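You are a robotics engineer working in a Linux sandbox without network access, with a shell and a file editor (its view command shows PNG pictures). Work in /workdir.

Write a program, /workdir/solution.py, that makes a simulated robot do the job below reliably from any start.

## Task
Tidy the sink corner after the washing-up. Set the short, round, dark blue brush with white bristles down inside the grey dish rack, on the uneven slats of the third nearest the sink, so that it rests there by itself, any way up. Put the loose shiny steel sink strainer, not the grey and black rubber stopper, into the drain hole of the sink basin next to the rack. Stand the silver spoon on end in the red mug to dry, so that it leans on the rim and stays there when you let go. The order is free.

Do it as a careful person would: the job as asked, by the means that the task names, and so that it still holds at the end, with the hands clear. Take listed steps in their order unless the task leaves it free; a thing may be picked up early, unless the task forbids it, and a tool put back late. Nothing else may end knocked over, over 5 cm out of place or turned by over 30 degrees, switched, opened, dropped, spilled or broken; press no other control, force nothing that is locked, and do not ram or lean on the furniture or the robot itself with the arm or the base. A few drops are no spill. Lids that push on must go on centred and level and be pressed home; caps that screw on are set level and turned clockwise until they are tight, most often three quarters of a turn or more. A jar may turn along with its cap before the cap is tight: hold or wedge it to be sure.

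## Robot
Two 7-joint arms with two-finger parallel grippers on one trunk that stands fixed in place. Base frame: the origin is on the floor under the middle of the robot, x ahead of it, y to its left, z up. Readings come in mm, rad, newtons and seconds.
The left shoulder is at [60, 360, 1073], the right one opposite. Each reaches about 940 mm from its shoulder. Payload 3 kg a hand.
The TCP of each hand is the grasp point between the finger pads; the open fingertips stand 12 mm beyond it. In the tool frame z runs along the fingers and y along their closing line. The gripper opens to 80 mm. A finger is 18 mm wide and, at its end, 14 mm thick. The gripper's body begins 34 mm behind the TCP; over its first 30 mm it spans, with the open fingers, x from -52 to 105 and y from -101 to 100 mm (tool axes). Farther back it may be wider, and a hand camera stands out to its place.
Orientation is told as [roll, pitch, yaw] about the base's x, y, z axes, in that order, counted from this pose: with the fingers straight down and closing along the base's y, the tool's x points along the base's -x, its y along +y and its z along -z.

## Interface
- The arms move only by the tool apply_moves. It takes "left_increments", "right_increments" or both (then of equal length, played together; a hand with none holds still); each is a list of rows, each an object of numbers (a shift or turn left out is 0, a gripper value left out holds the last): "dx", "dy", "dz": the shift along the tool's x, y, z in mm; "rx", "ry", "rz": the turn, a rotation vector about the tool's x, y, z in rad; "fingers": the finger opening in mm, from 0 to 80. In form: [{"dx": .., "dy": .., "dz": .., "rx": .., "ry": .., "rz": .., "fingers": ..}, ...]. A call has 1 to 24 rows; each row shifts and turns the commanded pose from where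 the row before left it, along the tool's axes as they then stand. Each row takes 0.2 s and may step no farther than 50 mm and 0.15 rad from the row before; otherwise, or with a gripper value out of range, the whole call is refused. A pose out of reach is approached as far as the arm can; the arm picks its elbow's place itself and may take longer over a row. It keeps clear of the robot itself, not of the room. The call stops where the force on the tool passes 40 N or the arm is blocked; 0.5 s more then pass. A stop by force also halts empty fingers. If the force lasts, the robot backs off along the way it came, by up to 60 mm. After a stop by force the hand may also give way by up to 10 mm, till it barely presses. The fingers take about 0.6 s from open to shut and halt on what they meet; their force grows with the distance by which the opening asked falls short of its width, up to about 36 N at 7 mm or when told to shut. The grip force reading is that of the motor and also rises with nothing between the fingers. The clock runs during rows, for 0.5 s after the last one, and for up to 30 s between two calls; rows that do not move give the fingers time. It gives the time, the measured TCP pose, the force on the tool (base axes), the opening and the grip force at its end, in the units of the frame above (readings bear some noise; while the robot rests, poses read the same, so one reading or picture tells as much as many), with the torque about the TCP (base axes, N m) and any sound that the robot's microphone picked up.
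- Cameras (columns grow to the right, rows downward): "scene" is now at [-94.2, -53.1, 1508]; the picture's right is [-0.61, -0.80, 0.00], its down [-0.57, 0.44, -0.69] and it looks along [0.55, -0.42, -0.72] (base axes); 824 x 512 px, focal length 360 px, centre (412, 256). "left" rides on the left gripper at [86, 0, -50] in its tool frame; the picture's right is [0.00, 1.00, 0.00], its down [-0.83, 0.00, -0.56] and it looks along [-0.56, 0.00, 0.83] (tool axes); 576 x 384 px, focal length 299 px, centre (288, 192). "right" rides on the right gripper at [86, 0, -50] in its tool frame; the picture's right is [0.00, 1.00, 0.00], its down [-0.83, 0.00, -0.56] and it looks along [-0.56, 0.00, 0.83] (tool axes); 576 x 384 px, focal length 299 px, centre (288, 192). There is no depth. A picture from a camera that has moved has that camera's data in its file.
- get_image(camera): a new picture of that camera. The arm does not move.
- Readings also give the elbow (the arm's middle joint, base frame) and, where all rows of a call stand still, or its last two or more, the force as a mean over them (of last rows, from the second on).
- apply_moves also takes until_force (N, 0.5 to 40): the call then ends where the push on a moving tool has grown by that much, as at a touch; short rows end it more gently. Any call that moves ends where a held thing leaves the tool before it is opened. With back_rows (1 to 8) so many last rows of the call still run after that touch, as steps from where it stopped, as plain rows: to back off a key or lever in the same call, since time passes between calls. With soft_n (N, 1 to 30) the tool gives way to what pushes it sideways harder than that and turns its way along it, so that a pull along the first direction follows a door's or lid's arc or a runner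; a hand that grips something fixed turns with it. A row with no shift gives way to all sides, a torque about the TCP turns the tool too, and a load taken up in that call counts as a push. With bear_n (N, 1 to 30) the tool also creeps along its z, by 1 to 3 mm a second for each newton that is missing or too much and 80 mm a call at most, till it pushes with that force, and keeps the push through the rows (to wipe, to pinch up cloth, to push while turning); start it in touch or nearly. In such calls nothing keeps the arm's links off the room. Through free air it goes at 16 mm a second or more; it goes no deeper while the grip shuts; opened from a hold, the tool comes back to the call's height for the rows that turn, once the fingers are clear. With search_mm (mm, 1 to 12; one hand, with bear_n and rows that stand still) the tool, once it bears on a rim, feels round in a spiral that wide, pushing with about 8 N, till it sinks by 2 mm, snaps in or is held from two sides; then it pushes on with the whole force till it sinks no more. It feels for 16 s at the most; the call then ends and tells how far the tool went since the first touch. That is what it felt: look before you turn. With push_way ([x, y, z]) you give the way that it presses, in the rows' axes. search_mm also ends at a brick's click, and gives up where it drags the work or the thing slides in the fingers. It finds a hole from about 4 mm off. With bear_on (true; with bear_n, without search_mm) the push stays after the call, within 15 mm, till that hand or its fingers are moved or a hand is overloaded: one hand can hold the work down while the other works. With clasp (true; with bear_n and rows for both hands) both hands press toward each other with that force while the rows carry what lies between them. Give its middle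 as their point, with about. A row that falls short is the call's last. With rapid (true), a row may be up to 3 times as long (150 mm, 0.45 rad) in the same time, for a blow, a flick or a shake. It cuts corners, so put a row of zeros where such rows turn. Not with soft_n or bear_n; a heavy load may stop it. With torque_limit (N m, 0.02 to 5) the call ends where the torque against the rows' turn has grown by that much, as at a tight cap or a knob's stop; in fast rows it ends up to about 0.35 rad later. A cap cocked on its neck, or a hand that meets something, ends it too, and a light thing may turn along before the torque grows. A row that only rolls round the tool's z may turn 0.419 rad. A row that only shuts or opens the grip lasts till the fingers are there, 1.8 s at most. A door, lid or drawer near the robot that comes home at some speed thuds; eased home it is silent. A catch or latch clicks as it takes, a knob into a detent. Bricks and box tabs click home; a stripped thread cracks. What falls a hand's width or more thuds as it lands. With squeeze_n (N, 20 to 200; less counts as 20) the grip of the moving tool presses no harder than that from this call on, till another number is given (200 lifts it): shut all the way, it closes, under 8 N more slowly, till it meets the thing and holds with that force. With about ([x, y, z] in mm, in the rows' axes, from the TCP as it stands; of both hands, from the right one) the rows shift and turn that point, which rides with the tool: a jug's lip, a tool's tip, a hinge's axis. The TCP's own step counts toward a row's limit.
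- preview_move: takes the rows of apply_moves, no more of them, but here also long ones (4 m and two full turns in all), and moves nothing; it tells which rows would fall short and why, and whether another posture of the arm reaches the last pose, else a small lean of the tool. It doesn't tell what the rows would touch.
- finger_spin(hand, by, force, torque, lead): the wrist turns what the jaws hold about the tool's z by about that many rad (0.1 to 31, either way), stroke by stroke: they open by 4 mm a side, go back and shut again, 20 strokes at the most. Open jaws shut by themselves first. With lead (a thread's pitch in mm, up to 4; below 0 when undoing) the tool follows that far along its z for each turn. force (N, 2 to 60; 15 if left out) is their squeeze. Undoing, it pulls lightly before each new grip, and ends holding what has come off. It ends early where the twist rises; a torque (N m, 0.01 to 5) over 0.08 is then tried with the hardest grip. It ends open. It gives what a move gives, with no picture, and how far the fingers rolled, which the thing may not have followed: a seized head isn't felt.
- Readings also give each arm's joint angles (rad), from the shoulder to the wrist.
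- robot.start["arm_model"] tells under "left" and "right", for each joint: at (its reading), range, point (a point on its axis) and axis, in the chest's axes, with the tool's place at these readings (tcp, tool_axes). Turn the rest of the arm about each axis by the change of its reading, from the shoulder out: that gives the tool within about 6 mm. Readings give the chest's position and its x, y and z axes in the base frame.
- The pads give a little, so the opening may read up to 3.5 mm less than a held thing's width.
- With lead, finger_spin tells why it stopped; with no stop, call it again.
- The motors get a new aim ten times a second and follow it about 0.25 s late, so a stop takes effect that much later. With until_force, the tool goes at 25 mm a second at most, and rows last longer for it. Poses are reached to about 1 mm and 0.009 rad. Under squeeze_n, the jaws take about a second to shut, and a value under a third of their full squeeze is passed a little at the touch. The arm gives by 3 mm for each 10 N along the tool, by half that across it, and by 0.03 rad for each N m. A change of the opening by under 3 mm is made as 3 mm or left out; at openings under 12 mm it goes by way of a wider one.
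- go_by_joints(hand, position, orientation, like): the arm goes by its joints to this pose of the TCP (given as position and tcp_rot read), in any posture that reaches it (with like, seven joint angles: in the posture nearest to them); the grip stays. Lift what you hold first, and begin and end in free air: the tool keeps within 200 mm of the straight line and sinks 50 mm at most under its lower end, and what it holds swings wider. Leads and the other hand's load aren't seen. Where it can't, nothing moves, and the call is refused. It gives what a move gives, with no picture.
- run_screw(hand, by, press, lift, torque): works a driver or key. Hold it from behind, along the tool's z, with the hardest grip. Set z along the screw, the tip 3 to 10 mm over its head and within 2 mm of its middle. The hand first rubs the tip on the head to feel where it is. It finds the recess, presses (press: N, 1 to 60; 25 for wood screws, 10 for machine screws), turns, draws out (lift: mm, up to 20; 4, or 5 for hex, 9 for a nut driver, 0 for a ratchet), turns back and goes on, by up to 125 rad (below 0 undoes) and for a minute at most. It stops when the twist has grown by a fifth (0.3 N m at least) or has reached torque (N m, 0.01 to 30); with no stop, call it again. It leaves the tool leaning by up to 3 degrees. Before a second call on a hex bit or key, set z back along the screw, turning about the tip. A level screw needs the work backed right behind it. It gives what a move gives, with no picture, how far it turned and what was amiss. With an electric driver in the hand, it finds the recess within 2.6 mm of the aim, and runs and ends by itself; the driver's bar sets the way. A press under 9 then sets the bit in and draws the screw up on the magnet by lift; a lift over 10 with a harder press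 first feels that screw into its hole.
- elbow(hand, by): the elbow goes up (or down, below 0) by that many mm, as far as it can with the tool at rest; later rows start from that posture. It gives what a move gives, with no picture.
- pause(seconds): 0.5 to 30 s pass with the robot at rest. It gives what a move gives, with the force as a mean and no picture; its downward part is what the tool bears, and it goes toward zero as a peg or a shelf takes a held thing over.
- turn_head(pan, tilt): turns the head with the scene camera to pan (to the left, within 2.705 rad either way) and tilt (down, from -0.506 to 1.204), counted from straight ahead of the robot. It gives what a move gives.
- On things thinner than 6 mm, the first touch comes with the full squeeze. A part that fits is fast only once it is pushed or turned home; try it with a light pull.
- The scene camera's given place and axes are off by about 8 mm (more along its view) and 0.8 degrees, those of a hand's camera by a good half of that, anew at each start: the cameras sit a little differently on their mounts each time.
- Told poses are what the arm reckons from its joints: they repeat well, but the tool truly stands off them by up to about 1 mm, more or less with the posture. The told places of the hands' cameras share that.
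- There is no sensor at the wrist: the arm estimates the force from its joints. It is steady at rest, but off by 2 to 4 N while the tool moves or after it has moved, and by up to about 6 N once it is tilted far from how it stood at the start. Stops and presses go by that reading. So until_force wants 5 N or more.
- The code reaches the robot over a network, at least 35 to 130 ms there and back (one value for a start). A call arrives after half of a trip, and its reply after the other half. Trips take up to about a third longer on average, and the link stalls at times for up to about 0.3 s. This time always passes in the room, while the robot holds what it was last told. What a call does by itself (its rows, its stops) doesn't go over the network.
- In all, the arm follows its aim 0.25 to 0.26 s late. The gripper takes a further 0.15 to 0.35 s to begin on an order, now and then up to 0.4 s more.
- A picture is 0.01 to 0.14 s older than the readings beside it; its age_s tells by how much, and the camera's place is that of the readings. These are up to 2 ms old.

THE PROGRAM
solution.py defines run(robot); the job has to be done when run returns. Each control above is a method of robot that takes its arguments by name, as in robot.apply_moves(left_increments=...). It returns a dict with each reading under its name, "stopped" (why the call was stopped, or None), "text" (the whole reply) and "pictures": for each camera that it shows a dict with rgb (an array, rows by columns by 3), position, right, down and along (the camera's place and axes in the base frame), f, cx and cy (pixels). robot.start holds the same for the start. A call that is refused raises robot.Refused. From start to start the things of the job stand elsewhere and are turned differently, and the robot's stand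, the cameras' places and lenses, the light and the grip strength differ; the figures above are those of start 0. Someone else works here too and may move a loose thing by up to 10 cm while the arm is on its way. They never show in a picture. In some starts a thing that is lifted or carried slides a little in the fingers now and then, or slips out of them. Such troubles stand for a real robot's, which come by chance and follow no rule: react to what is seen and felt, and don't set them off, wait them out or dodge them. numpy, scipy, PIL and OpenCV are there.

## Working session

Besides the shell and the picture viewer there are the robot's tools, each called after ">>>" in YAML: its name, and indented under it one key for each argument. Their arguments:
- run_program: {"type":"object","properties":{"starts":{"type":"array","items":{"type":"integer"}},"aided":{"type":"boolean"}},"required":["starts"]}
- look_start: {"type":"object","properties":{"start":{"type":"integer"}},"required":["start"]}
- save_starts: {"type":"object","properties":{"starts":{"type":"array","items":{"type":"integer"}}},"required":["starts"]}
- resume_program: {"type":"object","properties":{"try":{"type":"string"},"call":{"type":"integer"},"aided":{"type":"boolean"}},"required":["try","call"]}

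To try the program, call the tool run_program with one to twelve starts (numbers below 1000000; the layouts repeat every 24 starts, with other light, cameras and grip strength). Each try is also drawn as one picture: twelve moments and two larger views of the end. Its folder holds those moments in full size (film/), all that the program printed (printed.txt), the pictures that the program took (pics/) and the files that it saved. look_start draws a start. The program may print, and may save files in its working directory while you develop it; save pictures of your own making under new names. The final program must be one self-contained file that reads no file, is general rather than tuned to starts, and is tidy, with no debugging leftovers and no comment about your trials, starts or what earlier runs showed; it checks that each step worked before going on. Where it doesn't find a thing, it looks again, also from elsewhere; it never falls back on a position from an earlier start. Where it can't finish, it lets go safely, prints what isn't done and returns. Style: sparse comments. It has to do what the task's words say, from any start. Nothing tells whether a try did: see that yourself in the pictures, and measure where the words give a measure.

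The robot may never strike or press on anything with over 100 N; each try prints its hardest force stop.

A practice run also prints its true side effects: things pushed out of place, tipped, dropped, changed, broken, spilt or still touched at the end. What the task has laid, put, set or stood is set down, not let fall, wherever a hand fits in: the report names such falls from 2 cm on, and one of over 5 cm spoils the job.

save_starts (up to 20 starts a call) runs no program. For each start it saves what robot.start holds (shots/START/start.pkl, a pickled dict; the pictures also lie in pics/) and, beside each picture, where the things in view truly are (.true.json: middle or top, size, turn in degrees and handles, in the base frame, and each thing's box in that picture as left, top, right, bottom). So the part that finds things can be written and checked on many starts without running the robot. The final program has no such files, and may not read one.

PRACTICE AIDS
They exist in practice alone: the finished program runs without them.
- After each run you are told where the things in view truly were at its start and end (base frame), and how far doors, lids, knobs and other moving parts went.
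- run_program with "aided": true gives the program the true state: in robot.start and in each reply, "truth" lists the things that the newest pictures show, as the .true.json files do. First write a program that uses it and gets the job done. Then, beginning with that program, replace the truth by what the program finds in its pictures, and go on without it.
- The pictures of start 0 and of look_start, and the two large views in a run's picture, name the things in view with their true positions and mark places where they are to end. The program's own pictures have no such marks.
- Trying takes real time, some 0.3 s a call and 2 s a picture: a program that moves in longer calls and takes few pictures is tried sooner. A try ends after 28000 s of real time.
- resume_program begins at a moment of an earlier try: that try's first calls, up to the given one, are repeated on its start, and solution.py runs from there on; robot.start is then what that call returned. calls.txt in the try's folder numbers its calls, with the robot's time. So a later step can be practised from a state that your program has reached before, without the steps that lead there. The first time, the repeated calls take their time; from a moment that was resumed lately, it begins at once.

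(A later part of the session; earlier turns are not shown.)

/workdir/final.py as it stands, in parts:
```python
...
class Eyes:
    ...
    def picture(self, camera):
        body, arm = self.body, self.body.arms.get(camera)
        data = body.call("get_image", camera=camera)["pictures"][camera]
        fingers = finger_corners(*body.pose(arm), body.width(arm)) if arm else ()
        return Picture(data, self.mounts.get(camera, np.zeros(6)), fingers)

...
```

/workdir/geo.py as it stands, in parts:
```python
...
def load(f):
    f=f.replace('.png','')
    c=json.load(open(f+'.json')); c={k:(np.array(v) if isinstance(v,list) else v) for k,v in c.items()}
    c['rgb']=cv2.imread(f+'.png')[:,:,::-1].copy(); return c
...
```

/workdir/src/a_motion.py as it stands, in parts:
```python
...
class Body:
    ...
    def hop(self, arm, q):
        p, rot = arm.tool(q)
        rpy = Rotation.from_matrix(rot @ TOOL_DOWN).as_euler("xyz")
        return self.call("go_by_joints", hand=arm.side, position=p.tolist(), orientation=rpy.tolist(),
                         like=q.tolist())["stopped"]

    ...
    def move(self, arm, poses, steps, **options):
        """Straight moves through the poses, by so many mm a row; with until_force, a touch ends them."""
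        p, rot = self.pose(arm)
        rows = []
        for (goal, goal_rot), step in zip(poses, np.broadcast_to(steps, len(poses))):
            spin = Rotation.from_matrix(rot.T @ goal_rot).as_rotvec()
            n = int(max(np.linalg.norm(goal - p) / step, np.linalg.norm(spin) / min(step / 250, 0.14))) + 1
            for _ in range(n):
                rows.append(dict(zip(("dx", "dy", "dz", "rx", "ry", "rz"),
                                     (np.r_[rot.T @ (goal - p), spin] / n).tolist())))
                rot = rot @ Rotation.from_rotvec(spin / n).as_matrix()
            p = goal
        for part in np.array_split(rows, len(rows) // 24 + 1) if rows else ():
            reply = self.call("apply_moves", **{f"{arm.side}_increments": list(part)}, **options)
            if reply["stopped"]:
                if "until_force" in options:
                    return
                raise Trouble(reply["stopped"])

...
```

View /tmp/a.png

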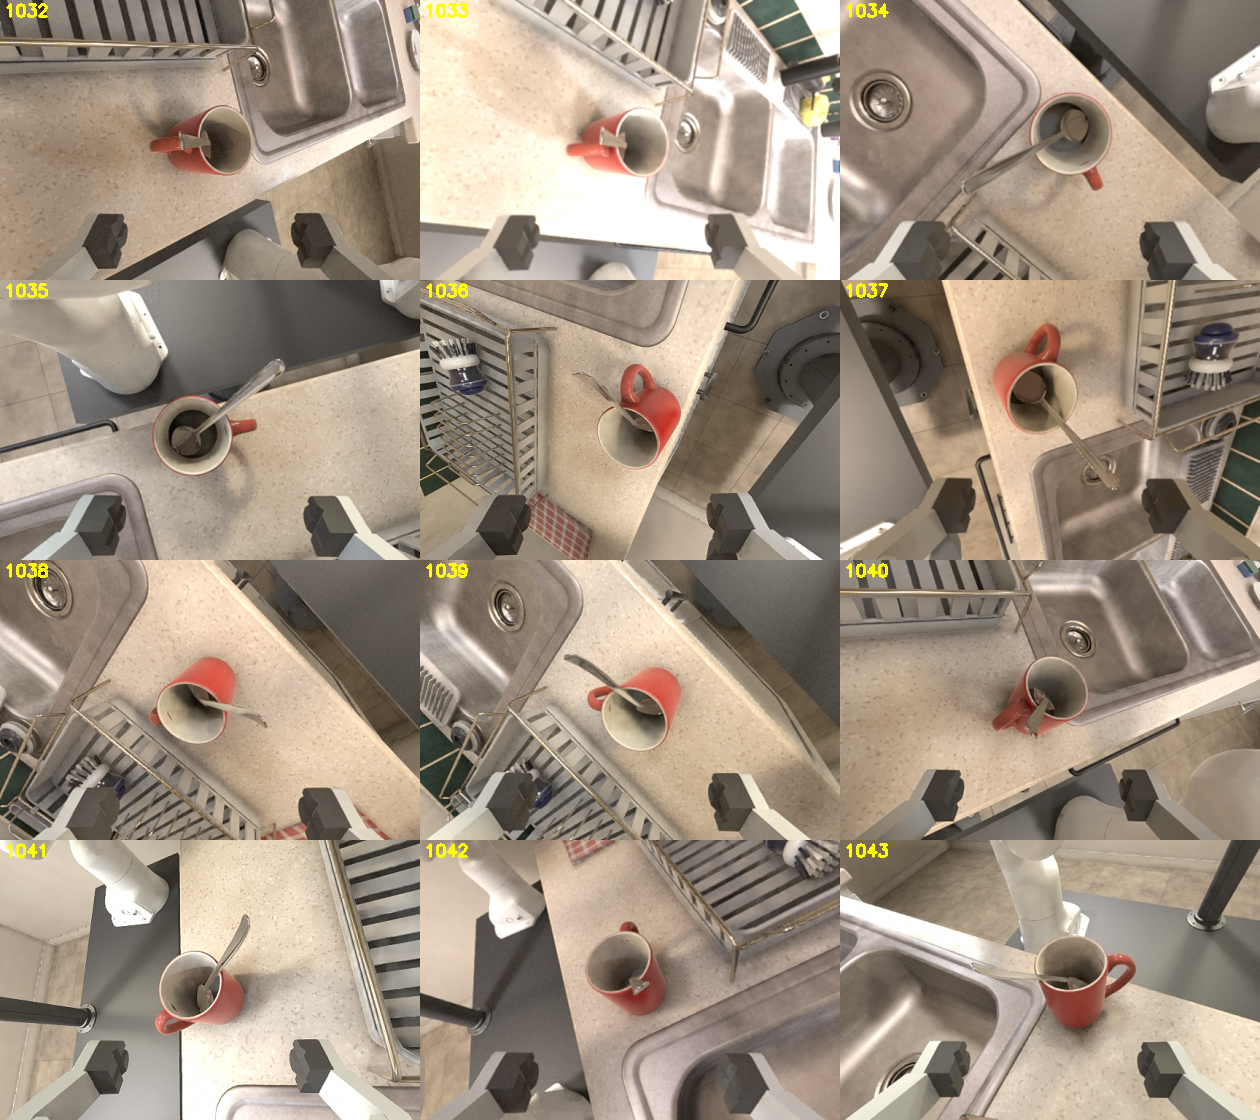

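View /workdir/runs/054_start1042/film.png

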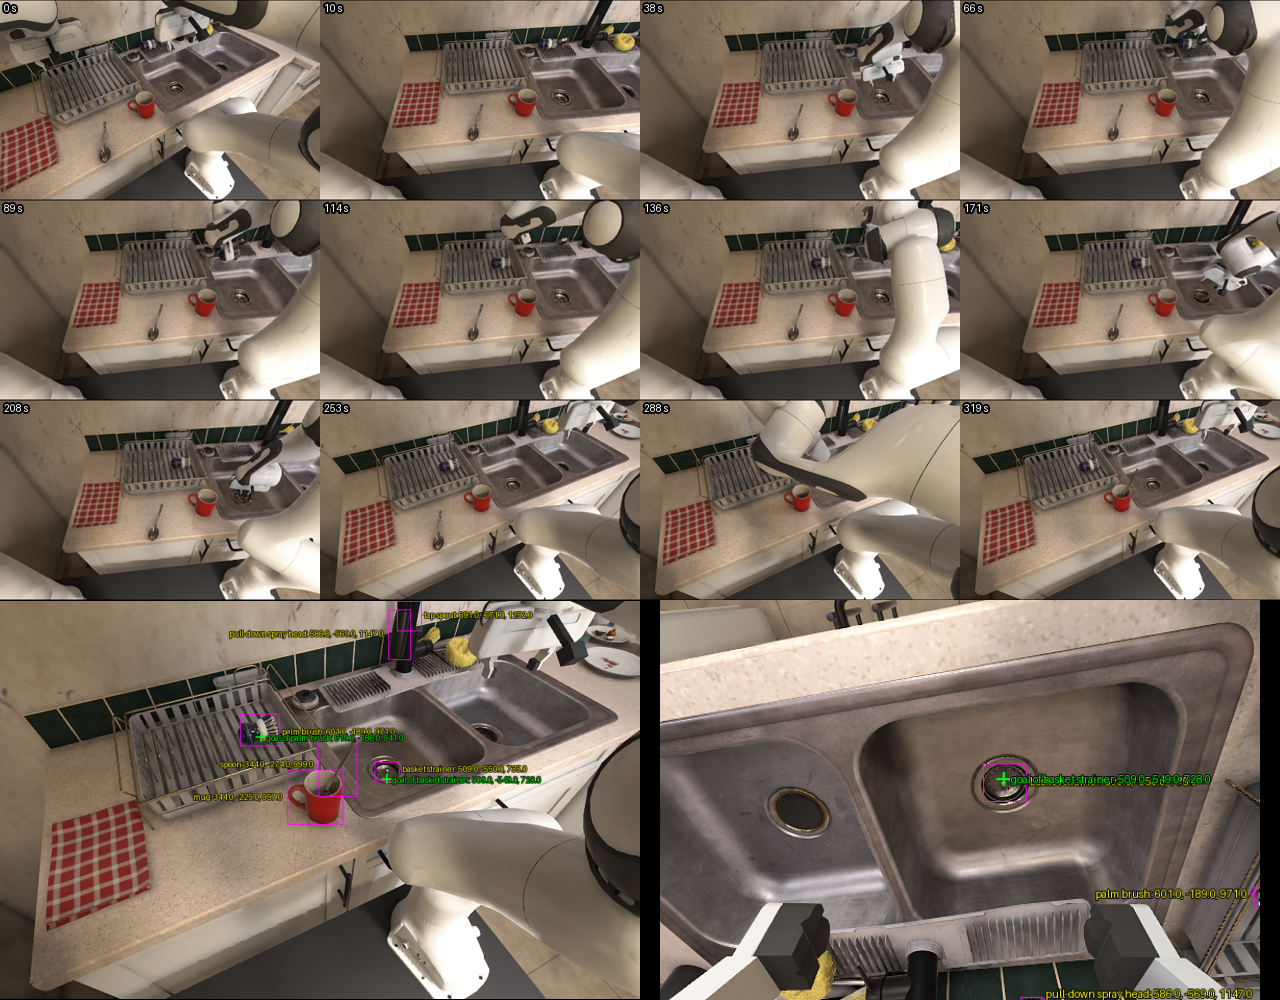

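>>> run_program:
  starts: [1044,1045,1046,1047,1048,1049,1050,1051,1052,1053,1054,1055]

```text
start 1044: the program ran to its end; ended at 374 s after 224 calls; force stops 0; side effects: none; picture: runs/055_start1044/film.png
truly, at the start (base frame, mm): palm brush middle [817.0, -452.0, 958.0], turned -6.0 degrees; dish rack top [669.0, -136.0, 941.0], turned -90.0 degrees; basket strainer middle [821.0, -545.0, 951.0], turned -89.0 degrees; basket drain hole top [558.0, -499.0, 728.0], turned -90.0 degrees; spoon middle [384.0, 106.0, 919.0], turned 18.0 degrees; pull-down spray head middle [636.0, -519.0, 1147.0], slid to -0.0 (shut 0.0, open 75.0); tap spout middle [741.0, -621.0, 1252.0], turned to -45.1 degrees (shut -45.0, open 48.0); dish rack middle [689.0, -36.0, 979.0], turned -90.0 degrees; mug middle [350.0, -155.0, 957.0], turned 52.0 degrees; brush soap button middle [822.0, -404.0, 957.0], slid to -0.0 (shut 0.0, open 6.0)
truly, at the end (base frame, mm): palm brush middle [634.0, -138.0, 971.0], turned -180.0 degrees; dish rack top [669.0, -136.0, 941.0], turned -90.0 degrees; basket strainer middle [558.0, -499.0, 735.0], turned 27.0 degrees; basket drain hole top [558.0, -499.0, 728.0], turned -90.0 degrees; spoon middle [327.0, -145.0, 993.0], turned -65.0 degrees; pull-down spray head middle [636.0, -519.0, 1147.0], slid to -0.0 (shut 0.0, open 75.0)
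truly, parts that move: pull-down spray head slides from 0 (shut) to 75 (open) mm: -0 at the start, -0 to -0 on the way, -0 at the end; tap spout turns from -45 (shut) to 48 (open) degrees: -45.1 at the start, -45.1 to -45.1 on the way, -45.1 at the end; brush soap button slides from 0 (shut) to 6 (open) mm: -0 at the start, -0 to -0 on the way, -0 at the end; tap lever turns from 0 (shut) to 42 (open) degrees: -0 at the start, -0 to -0 on the way, -0 at the end; tap heat knob turns from 0 (shut) to 90 (open) degrees: -0 at the start, -0 to -0 on the way, -0 at the end; left sink cupboard door turns from 0 (shut) to 108 (open) degrees: 0 at the start, 0 to 0 on the way, 0 at the end; pan cupboard door turns from 0 (shut) to 108 (open) degrees: 0 at the start, 0 to 0 on the way, 0 at the end
spoon: the spoon is not where it was
Done.

start 1045: the program ran to its end; ended at 346 s after 207 calls; force stops 0; side effects: none; picture: runs/055_start1045/film.png
truly, at the start (base frame, mm): palm brush middle [767.0, -552.0, 958.0], turned -6.0 degrees; dish rack top [619.0, -236.0, 941.0], turned -90.0 degrees; basket strainer middle [771.0, -645.0, 951.0], turned -89.0 degrees; basket drain hole top [508.0, -599.0, 728.0], turned -90.0 degrees; spoon middle [301.0, -6.0, 919.0], turned 38.0 degrees; pull-down spray head middle [586.0, -619.0, 1147.0], slid to -0.0 (shut 0.0, open 75.0); dish rack middle [639.0, -136.0, 979.0], turned -90.0 degrees; tap spout middle [691.0, -721.0, 1252.0], turned to -45.1 degrees (shut -45.0, open 48.0); mug middle [293.0, -266.0, 957.0], turned -66.0 degrees; tea towel middle [431.0, 175.0, 913.0], its own corners [[305.0, 265.0, 911.0], [303.0, 259.0, 913.0], [313.0, 260.0, 914.0], [314.0, 263.0, 916.0]], 26% lying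 open; brush soap button middle [772.0, -504.0, 957.0], slid to -0.0 (shut 0.0, open 6.0); disposer stopper middle [742.0, -426.0, 930.0], turned -90.0 degrees
truly, at the end (base frame, mm): palm brush middle [616.0, -231.0, 971.0], turned 3.0 degrees; dish rack top [619.0, -236.0, 941.0], turned -90.0 degrees; basket strainer middle [510.0, -599.0, 735.0], turned -72.0 degrees; basket drain hole top [508.0, -599.0, 728.0], turned -90.0 degrees; spoon middle [303.0, -271.0, 993.0], turned 132.0 degrees; pull-down spray head middle [586.0, -619.0, 1147.0], slid to -0.0 (shut 0.0, open 75.0); tap spout middle [691.0, -721.0, 1252.0], turned to -45.1 degrees (shut -45.0, open 48.0); mug middle [293.0, -266.0, 957.0], turned -66.0 degrees
truly, parts that move: pull-down spray head slides from 0 (shut) to 75 (open) mm: -0 at the start, -0 to -0 on the way, -0 at the end; tap spout turns from -45 (shut) to 48 (open) degrees: -45.1 at the start, -45.1 to -45.1 on the way, -45.1 at the end; brush soap button slides from 0 (shut) to 6 (open) mm: -0 at the start, -0 to -0 on the way, -0 at the end; tap lever turns from 0 (shut) to 42 (open) degrees: -0 at the start, -0 to -0 on the way, -0 at the end; tap heat knob turns from 0 (shut) to 90 (open) degrees: -0 at the start, -0 to -0 on the way, -0 at the end; left sink cupboard door turns from 0 (shut) to 108 (open) degrees: 0 at the start, 0 to 0 on the way, 0 at the end; pan cupboard door turns from 0 (shut) to 108 (open) degrees: 0 at the start, 0 to 0 on the way, 0 at the end
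Done.

start 1046: the program ran to its end; ended at 334 s after 199 calls; force stops 0; side effects: none; picture: runs/055_start1046/film.png
truly, at the start (base frame, mm): palm brush middle [917.0, -351.0, 958.0], turned -6.0 degrees; dish rack top [769.0, -36.0, 941.0], turned -90.0 degrees; basket strainer middle [921.0, -445.0, 951.0], turned -89.0 degrees; basket drain hole top [659.0, -399.0, 728.0], turned -90.0 degrees; spoon middle [418.0, 243.0, 919.0], turned -93.0 degrees; pull-down spray head middle [736.0, -419.0, 1147.0], slid to -0.0 (shut 0.0, open 75.0); spray button middle [740.0, -435.0, 1134.0], slid to -0.0 (shut 0.0, open 2.0); mug middle [436.0, -52.0, 957.0], turned -87.0 degrees; tap spout middle [841.0, -521.0, 1252.0], turned to -45.1 degrees (shut -45.0, open 48.0); dish rack middle [789.0, 65.0, 979.0], turned -90.0 degrees; tea towel middle [581.0, 375.0, 913.0], its own corners [[455.0, 465.0, 911.0], [453.0, 459.0, 913.0], [463.0, 460.0, 914.0], [464.0, 463.0, 916.0]], 26% lying open
truly, at the end (base frame, mm): palm brush middle [763.0, -40.0, 971.0], turned 7.0 degrees; dish rack top [769.0, -36.0, 941.0], turned -90.0 degrees; basket strainer middle [660.0, -399.0, 735.0], turned -66.0 degrees; basket drain hole top [659.0, -399.0, 728.0], turned -90.0 degrees; spoon middle [461.0, -41.0, 993.0], turned 168.0 degrees; red mug top [435.0, -34.0, 917.0], turned -87.0 degrees
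truly, parts that move: pull-down spray head slides from 0 (shut) to 75 (open) mm: -0 at the start, -0 to -0 on the way, -0 at the end; spray button slides from 0 (shut) to 2 (open) mm: -0 at the start, -0 to -0 on the way, -0 at the end; tap spout turns from -45 (shut) to 48 (open) degrees: -45.1 at the start, -45.1 to -45.1 on the way, -45.1 at the end; brush soap button slides from 0 (shut) to 6 (open) mm: -0 at the start, -0 to -0 on the way, -0 at the end; tap lever turns from 0 (shut) to 42 (open) degrees: -0 at the start, -0 to -0 on the way, -0 at the end; tap heat knob turns from 0 (shut) to 90 (open) degrees: -0 at the start, -0 to -0 on the way, -0 at the end; left sink cupboard door turns from 0 (shut) to 108 (open) degrees: 0 at the start, 0 to 0 on the way, 0 at the end; pan cupboard door turns from 0 (shut) to 108 (open) degrees: 0 at the start, 0 to 0 on the way, 0 at the end
Done.

start 1047: the program ran to its end; ended at 334 s after 198 calls; force stops 0; side effects: none; picture: runs/055_start1047/film.png
truly, at the start (base frame, mm): palm brush middle [767.0, -501.0, 958.0], turned -6.0 degrees; dish rack top [619.0, -186.0, 941.0], turned -90.0 degrees; basket strainer middle [771.0, -595.0, 951.0], turned -89.0 degrees; basket drain hole top [509.0, -549.0, 728.0], turned -90.0 degrees; spoon middle [336.0, 30.0, 919.0], turned 159.0 degrees; pull-down spray head middle [586.0, -569.0, 1147.0], slid to -0.0 (shut 0.0, open 75.0); dish rack middle [639.0, -85.0, 979.0], turned -90.0 degrees; mug middle [260.0, -110.0, 957.0], turned 170.0 degrees; tea towel middle [431.0, 225.0, 913.0], its own corners [[305.0, 315.0, 911.0], [303.0, 309.0, 913.0], [313.0, 310.0, 914.0], [314.0, 313.0, 916.0]], 26% lying open
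truly, at the end (base frame, mm): palm brush middle [597.0, -187.0, 971.0], turned -2.0 degrees; dish rack top [619.0, -186.0, 941.0], turned -90.0 degrees; basket strainer middle [509.0, -549.0, 735.0], turned -39.0 degrees; basket drain hole top [509.0, -549.0, 728.0], turned -90.0 degrees; spoon middle [274.0, -87.0, 992.0], turned -79.0 degrees; pull-down spray head middle [586.0, -569.0, 1147.0], slid to -0.0 (shut 0.0, open 75.0); tap spout middle [691.0, -671.0, 1252.0], turned to -45.1 degrees (shut -45.0, open 48.0)
truly, parts that move: pull-down spray head slides from 0 (shut) to 75 (open) mm: -0 at the start, -0 to -0 on the way, -0 at the end; tap spout turns from -45 (shut) to 48 (open) degrees: -45.1 at the start, -45.1 to -45.1 on the way, -45.1 at the end; brush soap button slides from 0 (shut) to 6 (open) mm: -0 at the start, -0 to -0 on the way, -0 at the end; tap lever turns from 0 (shut) to 42 (open) degrees: -0 at the start, -0 to -0 on the way, -0 at the end; tap heat knob turns from 0 (shut) to 90 (open) degrees: -0 at the start, -0 to -0 on the way, -0 at the end; left sink cupboard door turns from 0 (shut) to 108 (open) degrees: 0 at the start, 0 to 0 on the way, 0 at the end; pan cupboard door turns from 0 (shut) to 108 (open) degrees: 0 at the start, 0 to 0 on the way, 0 at the end
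Done.

start 1048: the program ran to its end; ended at 353 s after 206 calls; force stops 0; side effects: none; picture: runs/055_start1048/film.png
truly, at the start (base frame, mm): palm brush middle [767.0, -302.0, 958.0], turned -6.0 degrees; dish rack top [619.0, 14.0, 941.0], turned -90.0 degrees; basket strainer middle [771.0, -395.0, 951.0], turned -89.0 degrees; basket drain hole top [509.0, -349.0, 728.0], turned -90.0 degrees; spoon middle [345.0, 154.0, 919.0], turned 71.0 degrees; pull-down spray head middle [586.0, -369.0, 1147.0], slid to -0.0 (shut 0.0, open 75.0); spray button middle [590.0, -385.0, 1134.0], slid to -0.0 (shut 0.0, open 2.0); tap spout middle [691.0, -471.0, 1252.0], turned to -45.1 degrees (shut -45.0, open 48.0); dish rack middle [639.0, 114.0, 979.0], turned -90.0 degrees; rack cutlery cup middle [812.0, -8.0, 969.0], turned -90.0 degrees; mug middle [299.0, -26.0, 957.0], turned 130.0 degrees; disposer stopper middle [742.0, -176.0, 930.0], turned -90.0 degrees; brush soap button middle [772.0, -254.0, 957.0], slid to -0.0 (shut 0.0, open 6.0); tap lever middle [699.0, -621.0, 990.0], turned to -0.0 degrees (shut 0.0, open 42.0); ribbed drip mat middle [731.0, -552.0, 923.0], turned -90.0 degrees; tap heat knob middle [752.0, -616.0, 991.0], turned to -0.0 degrees (shut 0.0, open 90.0)
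truly, at the end (base frame, mm): palm brush middle [596.0, 15.0, 971.0], turned 2.0 degrees; basket strainer middle [510.0, -348.0, 735.0], turned 33.0 degrees; basket drain hole top [509.0, -349.0, 728.0], turned -90.0 degrees; spoon middle [335.0, -52.0, 992.0], turned 152.0 degrees; tea towel middle [431.0, 425.0, 913.0], its own corners [[305.0, 515.0, 911.0], [303.0, 509.0, 913.0], [313.0, 510.0, 914.0], [314.0, 513.0, 916.0]], 26% lying open; pull-down spray head middle [586.0, -369.0, 1147.0], slid to -0.0 (shut 0.0, open 75.0); tap spout middle [691.0, -471.0, 1252.0], turned to -45.1 degrees (shut -45.0, open 48.0)
truly, parts that move: pull-down spray head slides from 0 (shut) to 75 (open) mm: -0 at the start, -0 to -0 on the way, -0 at the end; spray button slides from 0 (shut) to 2 (open) mm: -0 at the start, -0 to -0 on the way, -0 at the end; tap spout turns from -45 (shut) to 48 (open) degrees: -45.1 at the start, -45.1 to -45.1 on the way, -45.1 at the end; brush soap button slides from 0 (shut) to 6 (open) mm: -0 at the start, -0 to -0 on the way, -0 at the end; tap lever turns from 0 (shut) to 42 (open) degrees: -0 at the start, -0 to -0 on the way, -0 at the end; tap heat knob turns from 0 (shut) to 90 (open) degrees: -0 at the start, -0 to -0 on the way, -0 at the end; left sink cupboard door turns from 0 (shut) to 108 (open) degrees: 0 at the start, 0 to 0 on the way, 0 at the end; pan cupboard door turns from 0 (shut) to 108 (open) degrees: 0 at the start, 0 to 0 on the way, 0 at the end
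Done.

start 1049: the program ran to its end; ended at 394 s after 227 calls; force stops 0; side effects: none; picture: runs/055_start1049/film.png
truly, at the start (base frame, mm): palm brush middle [867.0, -301.0, 958.0], turned -6.0 degrees; dish rack top [719.0, 14.0, 941.0], turned -90.0 degrees; basket strainer middle [871.0, -395.0, 951.0], turned -89.0 degrees; basket drain hole top [609.0, -349.0, 728.0], turned -90.0 degrees; spoon middle [452.0, 177.0, 919.0], turned -110.0 degrees; red mug top [398.0, -35.0, 917.0], turned 93.0 degrees; pull-down spray head middle [686.0, -369.0, 1147.0], slid to -0.0 (shut 0.0, open 75.0); dish rack middle [739.0, 115.0, 979.0], turned -90.0 degrees; mug middle [397.0, -17.0, 957.0], turned 93.0 degrees
truly, at the end (base frame, mm): palm brush middle [702.0, 11.0, 971.0], turned 1.0 degrees; dish rack top [719.0, 14.0, 941.0], turned -90.0 degrees; basket strainer middle [610.0, -349.0, 735.0], turned -8.0 degrees; basket drain hole top [609.0, -349.0, 728.0], turned -90.0 degrees; spoon middle [404.0, -61.0, 993.0], turned 107.0 degrees; tea towel middle [531.0, 425.0, 913.0], its own corners [[405.0, 515.0, 911.0], [403.0, 509.0, 913.0], [413.0, 510.0, 914.0], [414.0, 513.0, 916.0]], 26% lying open
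truly, parts that move: pull-down spray head slides from 0 (shut) to 75 (open) mm: -0 at the start, -0 to -0 on the way, -0 at the end; tap spout turns from -45 (shut) to 48 (open) degrees: -45.1 at the start, -45.1 to -45.1 on the way, -45.1 at the end; brush soap button slides from 0 (shut) to 6 (open) mm: -0 at the start, -0 to -0 on the way, -0 at the end; tap lever turns from 0 (shut) to 42 (open) degrees: -0 at the start, -0 to -0 on the way, -0 at the end; tap heat knob turns from 0 (shut) to 90 (open) degrees: -0 at the start, -0 to -0 on the way, -0 at the end; left sink cupboard door turns from 0 (shut) to 108 (open) degrees: 0 at the start, 0 to 0 on the way, 0 at the end; pan cupboard door turns from 0 (shut) to 108 (open) degrees: 0 at the start, 0 to 0 on the way, 0 at the end
Done.

start 1050: the program ran to its end; ended at 446 s after 251 calls; force stops 0; side effects: none; picture: runs/055_start1050/film.png
truly, at the start (base frame, mm): palm brush middle [917.0, -351.0, 958.0], turned -6.0 degrees; dish rack top [769.0, -36.0, 941.0], turned -90.0 degrees; basket strainer middle [921.0, -445.0, 951.0], turned -89.0 degrees; basket drain hole top [659.0, -399.0, 728.0], turned -90.0 degrees; spoon middle [481.0, 79.0, 919.0], turned 60.0 degrees; pull-down spray head middle [736.0, -419.0, 1147.0], slid to -0.0 (shut 0.0, open 75.0); mug middle [461.0, -107.0, 957.0], turned 35.0 degrees; dish rack middle [789.0, 65.0, 979.0], turned -90.0 degrees; tap spout middle [841.0, -521.0, 1252.0], turned to -45.1 degrees (shut -45.0, open 48.0)
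truly, at the end (base frame, mm): palm brush middle [754.0, -37.0, 971.0], turned 5.0 degrees; dish rack top [769.0, -36.0, 941.0], turned -90.0 degrees; basket strainer middle [659.0, -399.0, 734.0], turned -142.0 degrees; basket drain hole top [659.0, -399.0, 728.0], turned -90.0 degrees; spoon middle [468.0, -131.0, 993.0], turned 145.0 degrees
truly, parts that move: pull-down spray head slides from 0 (shut) to 75 (open) mm: -0 at the start, -0 to -0 on the way, -0 at the end; tap spout turns from -45 (shut) to 48 (open) degrees: -45.1 at the start, -45.1 to -45.1 on the way, -45.1 at the end; brush soap button slides from 0 (shut) to 6 (open) mm: -0 at the start, -0 to -0 on the way, -0 at the end; tap lever turns from 0 (shut) to 42 (open) degrees: -0 at the start, -0 to -0 on the way, -0 at the end; tap heat knob turns from 0 (shut) to 90 (open) degrees: -0 at the start, -0 to -0 on the way, -0 at the end; left sink cupboard door turns from 0 (shut) to 108 (open) degrees: 0 at the start, 0 to 0 on the way, 0 at the end; pan cupboard door turns from 0 (shut) to 108 (open) degrees: 0 at the start, 0 to 0 on the way, 0 at the end
spoon: the spoon is not where it was
Done.

start 1051: the program ran to its end; ended at 339 s after 202 calls; force stops 0; side effects: none; picture: runs/055_start1051/film.png
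truly, at the start (base frame, mm): palm brush middle [767.0, -501.0, 958.0], turned -6.0 degrees; dish rack top [619.0, -186.0, 941.0], turned -90.0 degrees; basket strainer middle [771.0, -595.0, 951.0], turned -89.0 degrees; basket drain hole top [509.0, -549.0, 728.0], turned -90.0 degrees; spoon middle [313.0, -4.0, 919.0], turned 72.0 degrees; dish rack middle [639.0, -85.0, 979.0], turned -90.0 degrees; pull-down spray head middle [586.0, -569.0, 1147.0], slid to -0.0 (shut 0.0, open 75.0); mug middle [315.0, -207.0, 957.0], turned -172.0 degrees; tea towel middle [431.0, 225.0, 913.0], its own corners [[305.0, 315.0, 911.0], [303.0, 309.0, 913.0], [313.0, 310.0, 914.0], [314.0, 313.0, 916.0]], 26% lying open; rack cutlery cup middle [812.0, -208.0, 969.0], turned -90.0 degrees
truly, at the end (base frame, mm): palm brush middle [592.0, -184.0, 971.0], turned 0.0 degrees; dish rack top [619.0, -186.0, 941.0], turned -90.0 degrees; basket strainer middle [509.0, -548.0, 735.0], turned 38.0 degrees; basket drain hole top [509.0, -549.0, 728.0], turned -90.0 degrees; spoon middle [332.0, -231.0, 992.0], turned 91.0 degrees; pull-down spray head middle [586.0, -569.0, 1147.0], slid to -0.0 (shut 0.0, open 75.0); tap spout middle [691.0, -671.0, 1252.0], turned to -45.1 degrees (shut -45.0, open 48.0)
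truly, parts that move: pull-down spray head slides from 0 (shut) to 75 (open) mm: -0 at the start, -0 to -0 on the way, -0 at the end; tap spout turns from -45 (shut) to 48 (open) degrees: -45.1 at the start, -45.1 to -45.1 on the way, -45.1 at the end; brush soap button slides from 0 (shut) to 6 (open) mm: -0 at the start, -0 to -0 on the way, -0 at the end; tap lever turns from 0 (shut) to 42 (open) degrees: -0 at the start, -0 to -0 on the way, -0 at the end; tap heat knob turns from 0 (shut) to 90 (open) degrees: -0 at the start, -0 to -0 on the way, -0 at the end; left sink cupboard door turns from 0 (shut) to 108 (open) degrees: 0 at the start, 0 to 0 on the way, 0 at the end; pan cupboard door turns from 0 (shut) to 108 (open) degrees: 0 at the start, 0 to 0 on the way, 0 at the end
Done.

start 1052: the program ran to its end; ended at 395 s after 243 calls; force stops 1, the hardest at 40 N; side effects: none; picture: runs/055_start1052/film.png
truly, at the start (base frame, mm): palm brush middle [767.0, -302.0, 958.0], turned -6.0 degrees; dish rack top [619.0, 14.0, 941.0], turned -90.0 degrees; basket strainer middle [771.0, -395.0, 951.0], turned -89.0 degrees; basket drain hole top [509.0, -349.0, 728.0], turned -90.0 degrees; spoon middle [305.0, 212.0, 919.0], turned 82.0 degrees; pull-down spray head middle [586.0, -369.0, 1147.0], slid to -0.0 (shut 0.0, open 75.0); spray button middle [590.0, -385.0, 1134.0], slid to -0.0 (shut 0.0, open 2.0); tap spout middle [691.0, -471.0, 1252.0], turned to -45.1 degrees (shut -45.0, open 48.0); dish rack middle [639.0, 114.0, 979.0], turned -90.0 degrees; mug middle [291.0, -49.0, 957.0], turned 76.0 degrees; tap lever middle [699.0, -621.0, 990.0], turned to -0.0 degrees (shut 0.0, open 42.0); brush soap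 button middle [772.0, -254.0, 957.0], slid to -0.0 (shut 0.0, open 6.0); ribbed drip mat middle [731.0, -552.0, 923.0], turned -90.0 degrees; tap heat knob middle [752.0, -616.0, 991.0], turned to -0.0 degrees (shut 0.0, open 90.0); disposer stopper middle [742.0, -176.0, 930.0], turned -90.0 degrees
truly, at the end (base frame, mm): palm brush middle [598.0, 11.0, 971.0], turned 3.0 degrees; basket strainer middle [508.0, -349.0, 735.0], turned -36.0 degrees; basket drain hole top [509.0, -349.0, 728.0], turned -90.0 degrees; spoon middle [310.0, -80.0, 993.0], turned 154.0 degrees; tea towel middle [431.0, 425.0, 913.0], its own corners [[305.0, 515.0, 911.0], [303.0, 509.0, 913.0], [313.0, 510.0, 914.0], [314.0, 513.0, 916.0]], 26% lying open; pull-down spray head middle [586.0, -369.0, 1147.0], slid to -0.0 (shut 0.0, open 75.0); tap spout middle [691.0, -471.0, 1252.0], turned to -45.1 degrees (shut -45.0, open 48.0)
truly, parts that move: pull-down spray head slides from 0 (shut) to 75 (open) mm: -0 at the start, -0 to -0 on the way, -0 at the end; spray button slides from 0 (shut) to 2 (open) mm: -0 at the start, -0 to -0 on the way, -0 at the end; tap spout turns from -45 (shut) to 48 (open) degrees: -45.1 at the start, -45.1 to -45.1 on the way, -45.1 at the end; tap lever turns from 0 (shut) to 42 (open) degrees: -0 at the start, -0 to -0 on the way, -0 at the end; brush soap button slides from 0 (shut) to 6 (open) mm: -0 at the start, -0 to -0 on the way, -0 at the end; tap heat knob turns from 0 (shut) to 90 (open) degrees: -0 at the start, -0 to -0 on the way, -0 at the end; left sink cupboard door turns from 0 (shut) to 108 (open) degrees: 0 at the start, 0 to 0 on the way, 0 at the end; pan cupboard door turns from 0 (shut) to 108 (open) degrees: 0 at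 the start, 0 to 0 on the way, 0 at the end
strainer: no way to set the strainer down
Done.

start 1053: the program ran to its end; ended at 348 s after 203 calls; force stops 0; side effects: none; picture: runs/055_start1053/film.png
truly, at the start (base frame, mm): palm brush middle [767.0, -301.0, 958.0], turned -6.0 degrees; dish rack top [619.0, 14.0, 941.0], turned -90.0 degrees; basket strainer middle [771.0, -395.0, 951.0], turned -89.0 degrees; basket drain hole top [509.0, -349.0, 728.0], turned -90.0 degrees; spoon middle [320.0, 119.0, 919.0], turned 134.0 degrees; pull-down spray head middle [586.0, -369.0, 1147.0], slid to -0.0 (shut 0.0, open 75.0); tap spout middle [691.0, -471.0, 1252.0], turned to -45.1 degrees (shut -45.0, open 48.0); dish rack middle [639.0, 115.0, 979.0], turned -90.0 degrees; mug middle [320.0, -48.0, 957.0], turned -90.0 degrees; rack cutlery cup middle [812.0, -8.0, 969.0], turned -90.0 degrees; brush soap button middle [772.0, -254.0, 957.0], slid to -0.0 (shut 0.0, open 6.0); disposer stopper middle [742.0, -176.0, 930.0], turned -90.0 degrees
truly, at the end (base frame, mm): palm brush middle [595.0, 14.0, 970.0], turned 1.0 degrees; basket strainer middle [509.0, -348.0, 735.0], turned -30.0 degrees; basket drain hole top [509.0, -349.0, 728.0], turned -90.0 degrees; spoon middle [307.0, -54.0, 993.0], turned 65.0 degrees; red mug top [320.0, -30.0, 917.0], turned -90.0 degrees; tea towel middle [431.0, 425.0, 913.0], its own corners [[305.0, 515.0, 911.0], [303.0, 509.0, 913.0], [313.0, 510.0, 914.0], [314.0, 513.0, 916.0]], 26% lying open; pull-down spray head middle [586.0, -369.0, 1147.0], slid to -0.0 (shut 0.0, open 75.0); tap spout middle [691.0, -471.0, 1252.0], turned to -45.1 degrees (shut -45.0, open 48.0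)
truly, parts that move: pull-down spray head slides from 0 (shut) to 75 (open) mm: -0 at the start, -0 to -0 on the way, -0 at the end; tap spout turns from -45 (shut) to 48 (open) degrees: -45.1 at the start, -45.1 to -45.1 on the way, -45.1 at the end; brush soap button slides from 0 (shut) to 6 (open) mm: -0 at the start, -0 to -0 on the way, -0 at the end; tap lever turns from 0 (shut) to 42 (open) degrees: -0 at the start, -0 to -0 on the way, -0 at the end; tap heat knob turns from 0 (shut) to 90 (open) degrees: -0 at the start, -0 to -0 on the way, -0 at the end; left sink cupboard door turns from 0 (shut) to 108 (open) degrees: 0 at the start, 0 to 0 on the way, 0 at the end; pan cupboard door turns from 0 (shut) to 108 (open) degrees: 0 at the start, 0 to 0 on the way, 0 at the end
Done.

start 1054: the program ran to its end; ended at 445 s after 264 calls; force stops 0; side effects: none; picture: runs/055_start1054/film.png
truly, at the start (base frame, mm): palm brush middle [817.0, -451.0, 958.0], turned -6.0 degrees; dish rack top [669.0, -136.0, 941.0], turned -90.0 degrees; basket strainer middle [821.0, -545.0, 951.0], turned -89.0 degrees; basket drain hole top [559.0, -499.0, 728.0], turned -90.0 degrees; spoon middle [375.0, -13.0, 919.0], turned 146.0 degrees; red mug top [339.0, -152.0, 917.0], turned -99.0 degrees; mug middle [336.0, -170.0, 957.0], turned -99.0 degrees; pull-down spray head middle [636.0, -519.0, 1147.0], slid to -0.0 (shut 0.0, open 75.0); dish rack middle [689.0, -35.0, 979.0], turned -90.0 degrees; tea towel middle [481.0, 275.0, 913.0], its own corners [[355.0, 365.0, 911.0], [353.0, 359.0, 913.0], [363.0, 360.0, 914.0], [364.0, 363.0, 916.0]], 26% lying open; tap spout middle [741.0, -621.0, 1252.0], turned to -45.1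 degrees (shut -45.0, open 48.0)
truly, at the end (base frame, mm): palm brush middle [632.0, -135.0, 971.0], turned 179.0 degrees; dish rack top [669.0, -136.0, 941.0], turned -90.0 degrees; basket strainer middle [558.0, -498.0, 735.0], turned -43.0 degrees; basket drain hole top [559.0, -499.0, 728.0], turned -90.0 degrees; spoon middle [363.0, -163.0, 992.0], turned 154.0 degrees; pull-down spray head middle [636.0, -519.0, 1147.0], slid to -0.0 (shut 0.0, open 75.0)
truly, parts that move: pull-down spray head slides from 0 (shut) to 75 (open) mm: -0 at the start, -0 to -0 on the way, -0 at the end; tap spout turns from -45 (shut) to 48 (open) degrees: -45.1 at the start, -45.1 to -45.1 on the way, -45.1 at the end; brush soap button slides from 0 (shut) to 6 (open) mm: -0 at the start, -0 to -0 on the way, -0 at the end; tap lever turns from 0 (shut) to 42 (open) degrees: -0 at the start, -0 to -0 on the way, -0 at the end; tap heat knob turns from 0 (shut) to 90 (open) degrees: -0 at the start, -0 to -0 on the way, -0 at the end; spray button slides from 0 (shut) to 2 (open) mm: -0 at the start, -0 to -0 on the way, -0 at the end; left sink cupboard door turns from 0 (shut) to 108 (open) degrees: 0 at the start, 0 to 0 on the way, 0 at the end; pan cupboard door turns from 0 (shut) to 108 (open) degrees: 0 at the start, 0 to 0 on the way, 0 at the end
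spoon: the spoon has slipped out of the fingers
Done.

start 1055: the program ran to its end; ended at 333 s after 204 calls; force stops 0; side effects: none; picture: runs/055_start1055/film.png
truly, at the start (base frame, mm): palm brush middle [817.0, -152.0, 958.0], turned -6.0 degrees; dish rack top [669.0, 164.0, 941.0], turned -90.0 degrees; basket strainer middle [821.0, -245.0, 951.0], turned -89.0 degrees; basket drain hole top [559.0, -199.0, 728.0], turned -90.0 degrees; spoon middle [343.0, 261.0, 919.0], turned 178.0 degrees; mug middle [376.0, 94.0, 957.0], turned 168.0 degrees; dish rack middle [689.0, 264.0, 979.0], turned -90.0 degrees; tea towel middle [481.0, 575.0, 913.0], its own corners [[355.0, 665.0, 911.0], [353.0, 659.0, 913.0], [363.0, 660.0, 914.0], [364.0, 663.0, 916.0]], 26% lying open
truly, at the end (base frame, mm): palm brush middle [672.0, 167.0, 970.0], turned 13.0 degrees; dish rack top [669.0, 164.0, 941.0], turned -90.0 degrees; basket strainer middle [558.0, -200.0, 735.0], turned 108.0 degrees; basket drain hole top [559.0, -199.0, 728.0], turned -90.0 degrees; spoon middle [404.0, 65.0, 993.0], turned 115.0 degrees; tea towel middle [481.0, 575.0, 913.0], its own corners [[355.0, 665.0, 911.0], [353.0, 659.0, 913.0], [363.0, 660.0, 914.0], [364.0, 663.0, 916.0]], 26% lying open
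truly, parts that move: pull-down spray head slides from 0 (shut) to 75 (open) mm: -0 at the start, -0 to -0 on the way, -0 at the end; tap spout turns from -45 (shut) to 48 (open) degrees: -45.1 at the start, -45.1 to -45.1 on the way, -45.1 at the end; tap lever turns from 0 (shut) to 42 (open) degrees: -0 at the start, -0 to -0 on the way, -0 at the end; tap heat knob turns from 0 (shut) to 90 (open) degrees: -0 at the start, -0 to -0 on the way, -0 at the end; brush soap button slides from 0 (shut) to 6 (open) mm: -0 at the start, -0 to -0 on the way, -0 at the end; left sink cupboard door turns from 0 (shut) to 108 (open) degrees: 0 at the start, 0 to 0 on the way, 0 at the end; pan cupboard door turns from 0 (shut) to 108 (open) degrees: 0 at the start, 0 to 0 on the way, 0 at the end
Done.
```

```bash
cd /workdir && sed -n 66,175p runs/055_start1052/calls.txt | sed 's/go_by_joints/hop/; s/apply_moves/mv/; s/get_image/IMG/' | tr '\n' ';'; ls runs/055_start1052/pics/*right.png | xargs -n1 basename | tr '\n' ' '; python - <<'E'
import glob,cv2,numpy as np,json
fs=sorted(glob.glob('/workdir/runs/055_start1052/pics/*right.png'))[16:36]
ims=[]
for f in fs:
    im=cv2.imread(f).astype(float); im=(255*np.clip(im/np.percentile(im,99.5),0,1)**.75).astype(np.uint8)
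    j=json.load(open(f[:-3]+'json'))
    im=cv2.resize(im,(330,220),interpolation=cv2.INTER_AREA); cv2.putText(im,f[-13:-10]+' '+str(np.round(np.array(j['position'])-[509,-349,0]).astype(int)),(4,16),0,.5,(0,255,255),2); ims.append(im)
cv2.imwrite('/tmp/a.png',np.vstack([np.hstack(ims[i:i+4]) for i in range(0,20,4)]))
E
```

```text
66 113.2 s hop;67 113.3 s IMG;68 116.9 s hop;69 118.7 s hop;70 118.8 s IMG;71 121.5 s hop;72 122.8 s hop;73 123.6 s hop;74 123.6 s IMG;75 128.3 s mv;76 130.5 s hop;77 132.1 s hop;78 133.7 s hop;79 135.1 s hop;80 136.2 s hop;81 137.0 s hop;82 137.0 s IMG;83 138.5 s mv;84 138.6 s IMG;85 141.6 s mv;86 143.0 s mv;87 143.9 s mv;88 145.7 s mv;89 145.7 s IMG;90 150.1 s hop;91 151.2 s hop;92 152.5 s hop;93 153.6 s hop;94 154.8 s hop;95 155.9 s hop;96 157.1 s hop;97 158.3 s hop;98 159.5 s hop;99 159.6 s IMG;100 161.6 s mv;101 161.6 s IMG;102 164.8 s mv;103 167.3 s mv;104 168.8 s mv;105 171.6 s mv;106 173.5 s mv;107 176.1 s hop;108 178.3 s hop;109 179.8 s hop;110 179.8 s IMG;111 182.2 s hop;112 183.5 s hop;113 184.8 s hop;114 185.7 s hop;115 185.7 s IMG;116 191.4 s mv;117 192.9 s hop;118 192.9 s IMG;119 194.3 s mv;120 194.4 s IMG;121 197.3 s mv;122 198.3 s mv;123 199.2 s mv;124 201.0 s mv;125 201.0 s IMG;126 205.8 s hop;127 206.6 s hop;128 206.7 s IMG;129 211.7 s hop;130 213.1 s hop;131 214.4 s mv;132 216.0 s mv;133 217.3 s mv;134 218.9 s mv;135 221.2 s mv;136 224.3 s hop;137 226.3 s hop;138 227.2 s hop;139 227.2 s IMG;140 229.4 s hop;141 230.7 s hop;142 232.1 s hop;143 233.4 s hop;144 234.5 s hop;145 235.4 s hop;146 235.4 s IMG;147 241.2 s mv;148 242.6 s hop;149 243.6 s hop;150 244.7 s hop;151 244.8 s IMG;152 246.2 s mv;153 246.3 s IMG;154 249.4 s mv;155 250.9 s mv;156 251.8 s mv;157 253.6 s mv;158 253.6 s IMG;159 257.5 s hop;160 258.3 s hop;161 258.4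 s IMG;162 260.4 s mv;163 260.5 s IMG;164 263.7 s mv;165 265.9 s mv;166 267.3 s mv;167 270.1 s mv;168 271.8 s mv;169 274.0 s hop;170 276.1 s hop;171 277.4 s hop;172 277.4 s IMG;173 280.0 s hop;174 280.8 s hop;175 280.9 s IMG;000_right.png 012_right.png 015_right.png 020_right.png 026_right.png 030_right.png 035_right.png 038_right.png 042_right.png 046_right.png 050_right.png 054_right.png 059_right.png 061_right.png 081_right.png 083_right.png 087_right.png 092_right.png 101_right.png 104_right.png 109_right.png 121_right.png 123_right.png 134_right.png 139_right.png 143_right.png 145_right.png 150_right.png 154_right.png 166_right.png 174_right.png 180_right.png 182_right.png 187_right.png 191_right.png 193_right.png 203_right.png 206_right.png 
```

View /tmp/a.png

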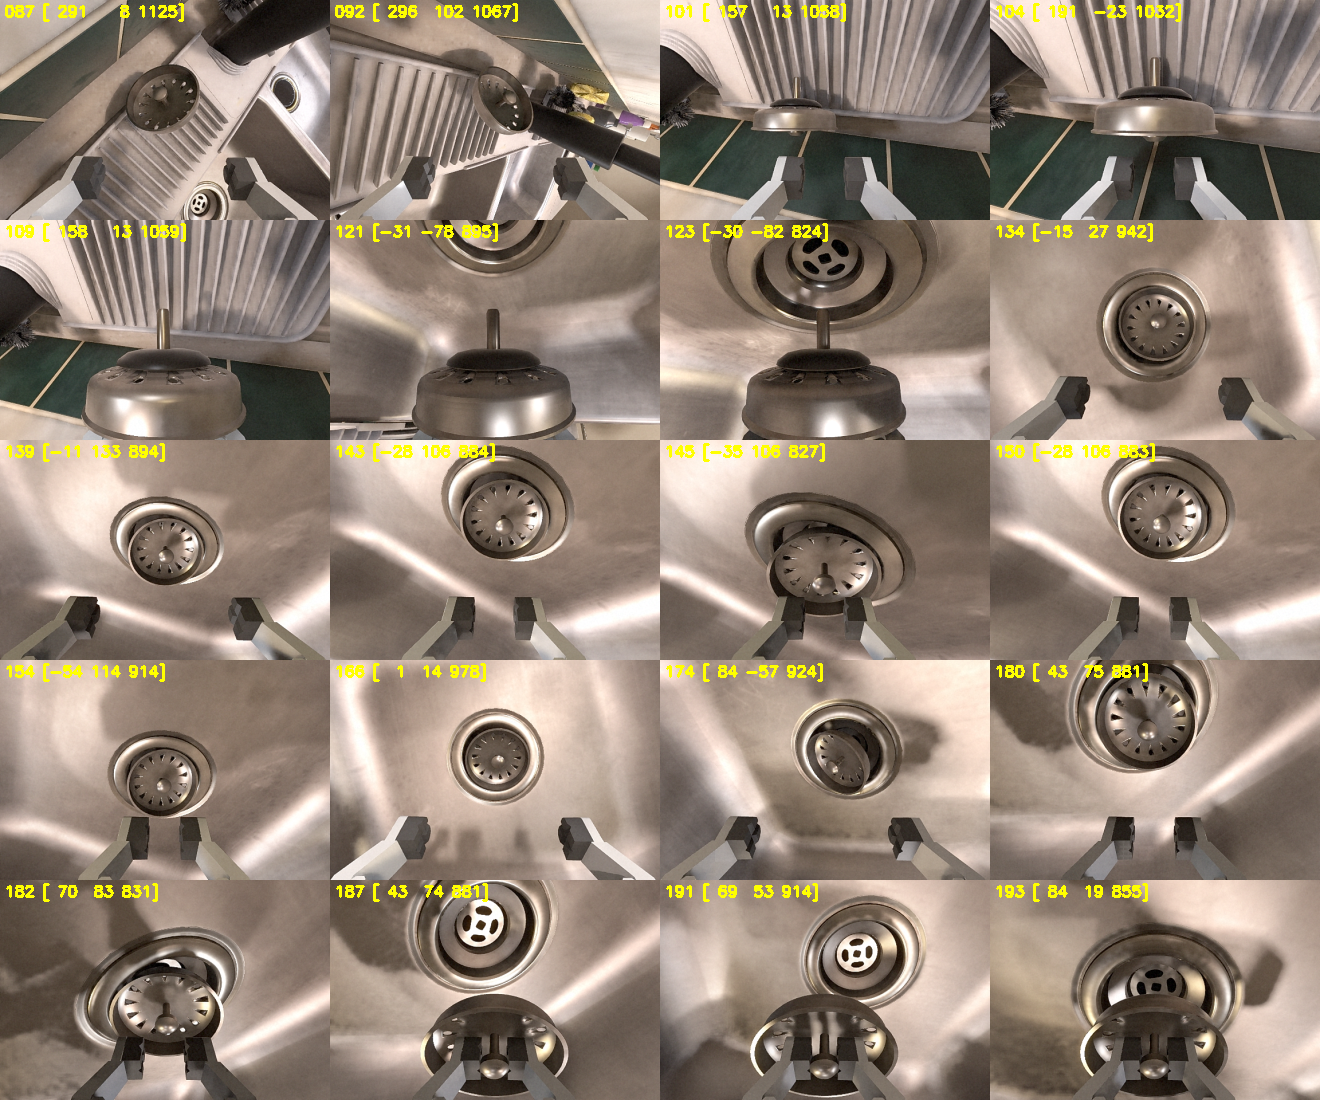

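```bash
cd /workdir && cat > probe.py <<'E'
import pickle
def run(robot):
    s=robot.start
    print('\n'.join(l for l in s['text'].splitlines() if not l.startswith(('left','chest'))))
    pickle.dump({k:v for k,v in s.items() if k!='pictures'},open('probe.pkl','wb'))
    robot.get_image(camera='right')
E
cp probe.py solution.py
```

```text
(no output)
```

>>> resume_program:
  try: "055_start1052"
  call: 121

```text
start 1052: the program ran to its end; ended at 197 s after 1 calls; force stops 0; side effects: strainer is still touched; picture: runs/056_start1052/film.png
truly, at the start (base frame, mm): palm brush middle [767.0, -302.0, 958.0], turned -6.0 degrees; dish rack top [619.0, 14.0, 941.0], turned -90.0 degrees; basket strainer middle [771.0, -395.0, 951.0], turned -89.0 degrees; basket drain hole top [509.0, -349.0, 728.0], turned -90.0 degrees; spoon middle [305.0, 212.0, 919.0], turned 82.0 degrees; pull-down spray head middle [586.0, -369.0, 1147.0], slid to -0.0 (shut 0.0, open 75.0); spray button middle [590.0, -385.0, 1134.0], slid to -0.0 (shut 0.0, open 2.0); tap spout middle [691.0, -471.0, 1252.0], turned to -45.1 degrees (shut -45.0, open 48.0); dish rack middle [639.0, 114.0, 979.0], turned -90.0 degrees; mug middle [291.0, -49.0, 957.0], turned 76.0 degrees; tap lever middle [699.0, -621.0, 990.0], turned to -0.0 degrees (shut 0.0, open 42.0); brush soap button middle [772.0, -254.0, 957.0], slid to -0.0 (shut 0.0, open 6.0); ribbed drip mat middle [731.0, -552.0, 923.0], turned -90.0 degrees; tap heat knob middle [752.0, -616.0, 991.0], turned to -0.0 degrees (shut 0.0, open 90.0); disposer stopper middle [742.0, -176.0, 930.0], turned -90.0 degrees
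truly, at the end (base frame, mm): palm brush middle [598.0, 11.0, 971.0], turned 3.0 degrees; dish rack top [619.0, 14.0, 941.0], turned -90.0 degrees; basket strainer middle [509.0, -350.0, 755.0], turned -13.0 degrees; basket drain hole top [509.0, -349.0, 728.0], turned -90.0 degrees; spoon middle [305.0, 212.0, 919.0], turned 82.0 degrees; disposer stopper middle [742.0, -176.0, 930.0], turned -90.0 degrees; ribbed drip mat middle [731.0, -552.0, 923.0], turned -90.0 degrees; tea towel middle [431.0, 425.0, 913.0], its own corners [[305.0, 515.0, 911.0], [303.0, 509.0, 913.0], [313.0, 510.0, 914.0], [314.0, 513.0, 916.0]], 26% lying open; pull-down spray head middle [586.0, -369.0, 1147.0], slid to -0.0 (shut 0.0, open 75.0); mug middle [291.0, -49.0, 957.0], turned 76.0 degrees; left sink cupboard door middle [252.0, -316.0, 439.0], turned to 0.0 degrees (shut 0.0, open 108.0)
truly, parts that move: pull-down spray head slides from 0 (shut) to 75 (open) mm: -0 at the start, -0 to -0 on the way, -0 at the end; spray button slides from 0 (shut) to 2 (open) mm: -0 at the start, -0 to -0 on the way, -0 at the end; tap spout turns from -45 (shut) to 48 (open) degrees: -45.1 at the start, -45.1 to -45.1 on the way, -45.1 at the end; tap lever turns from 0 (shut) to 42 (open) degrees: -0 at the start, -0 to -0 on the way, -0 at the end; brush soap button slides from 0 (shut) to 6 (open) mm: -0 at the start, -0 to -0 on the way, -0 at the end; tap heat knob turns from 0 (shut) to 90 (open) degrees: -0 at the start, -0 to -0 on the way, -0 at the end; left sink cupboard door turns from 0 (shut) to 108 (open) degrees: 0 at the start, 0 to 0 on the way, 0 at the end
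t: 197.3
right_position: [509.9, -341.9, 773.5]
right_tcp_rot: [-0.278, -0.251, -0.995]
right_wrist_force: [1.1, -0.6, 5.0]
right_torque: [0.02, 0.18, -0.06]
right_gripper_width: 23.7
right_gripper_force: 0.1
right_joint angles: [-0.187, 0.436, 0.267, 2.375, -0.826, 0.653, 1.836]
right_elbow: [266.0, -376.9, 1325.8]
right joints allow a turn about the tool's z of: [1.571, -5.76]
head pan, tilt: [0.208, 0.871]
```

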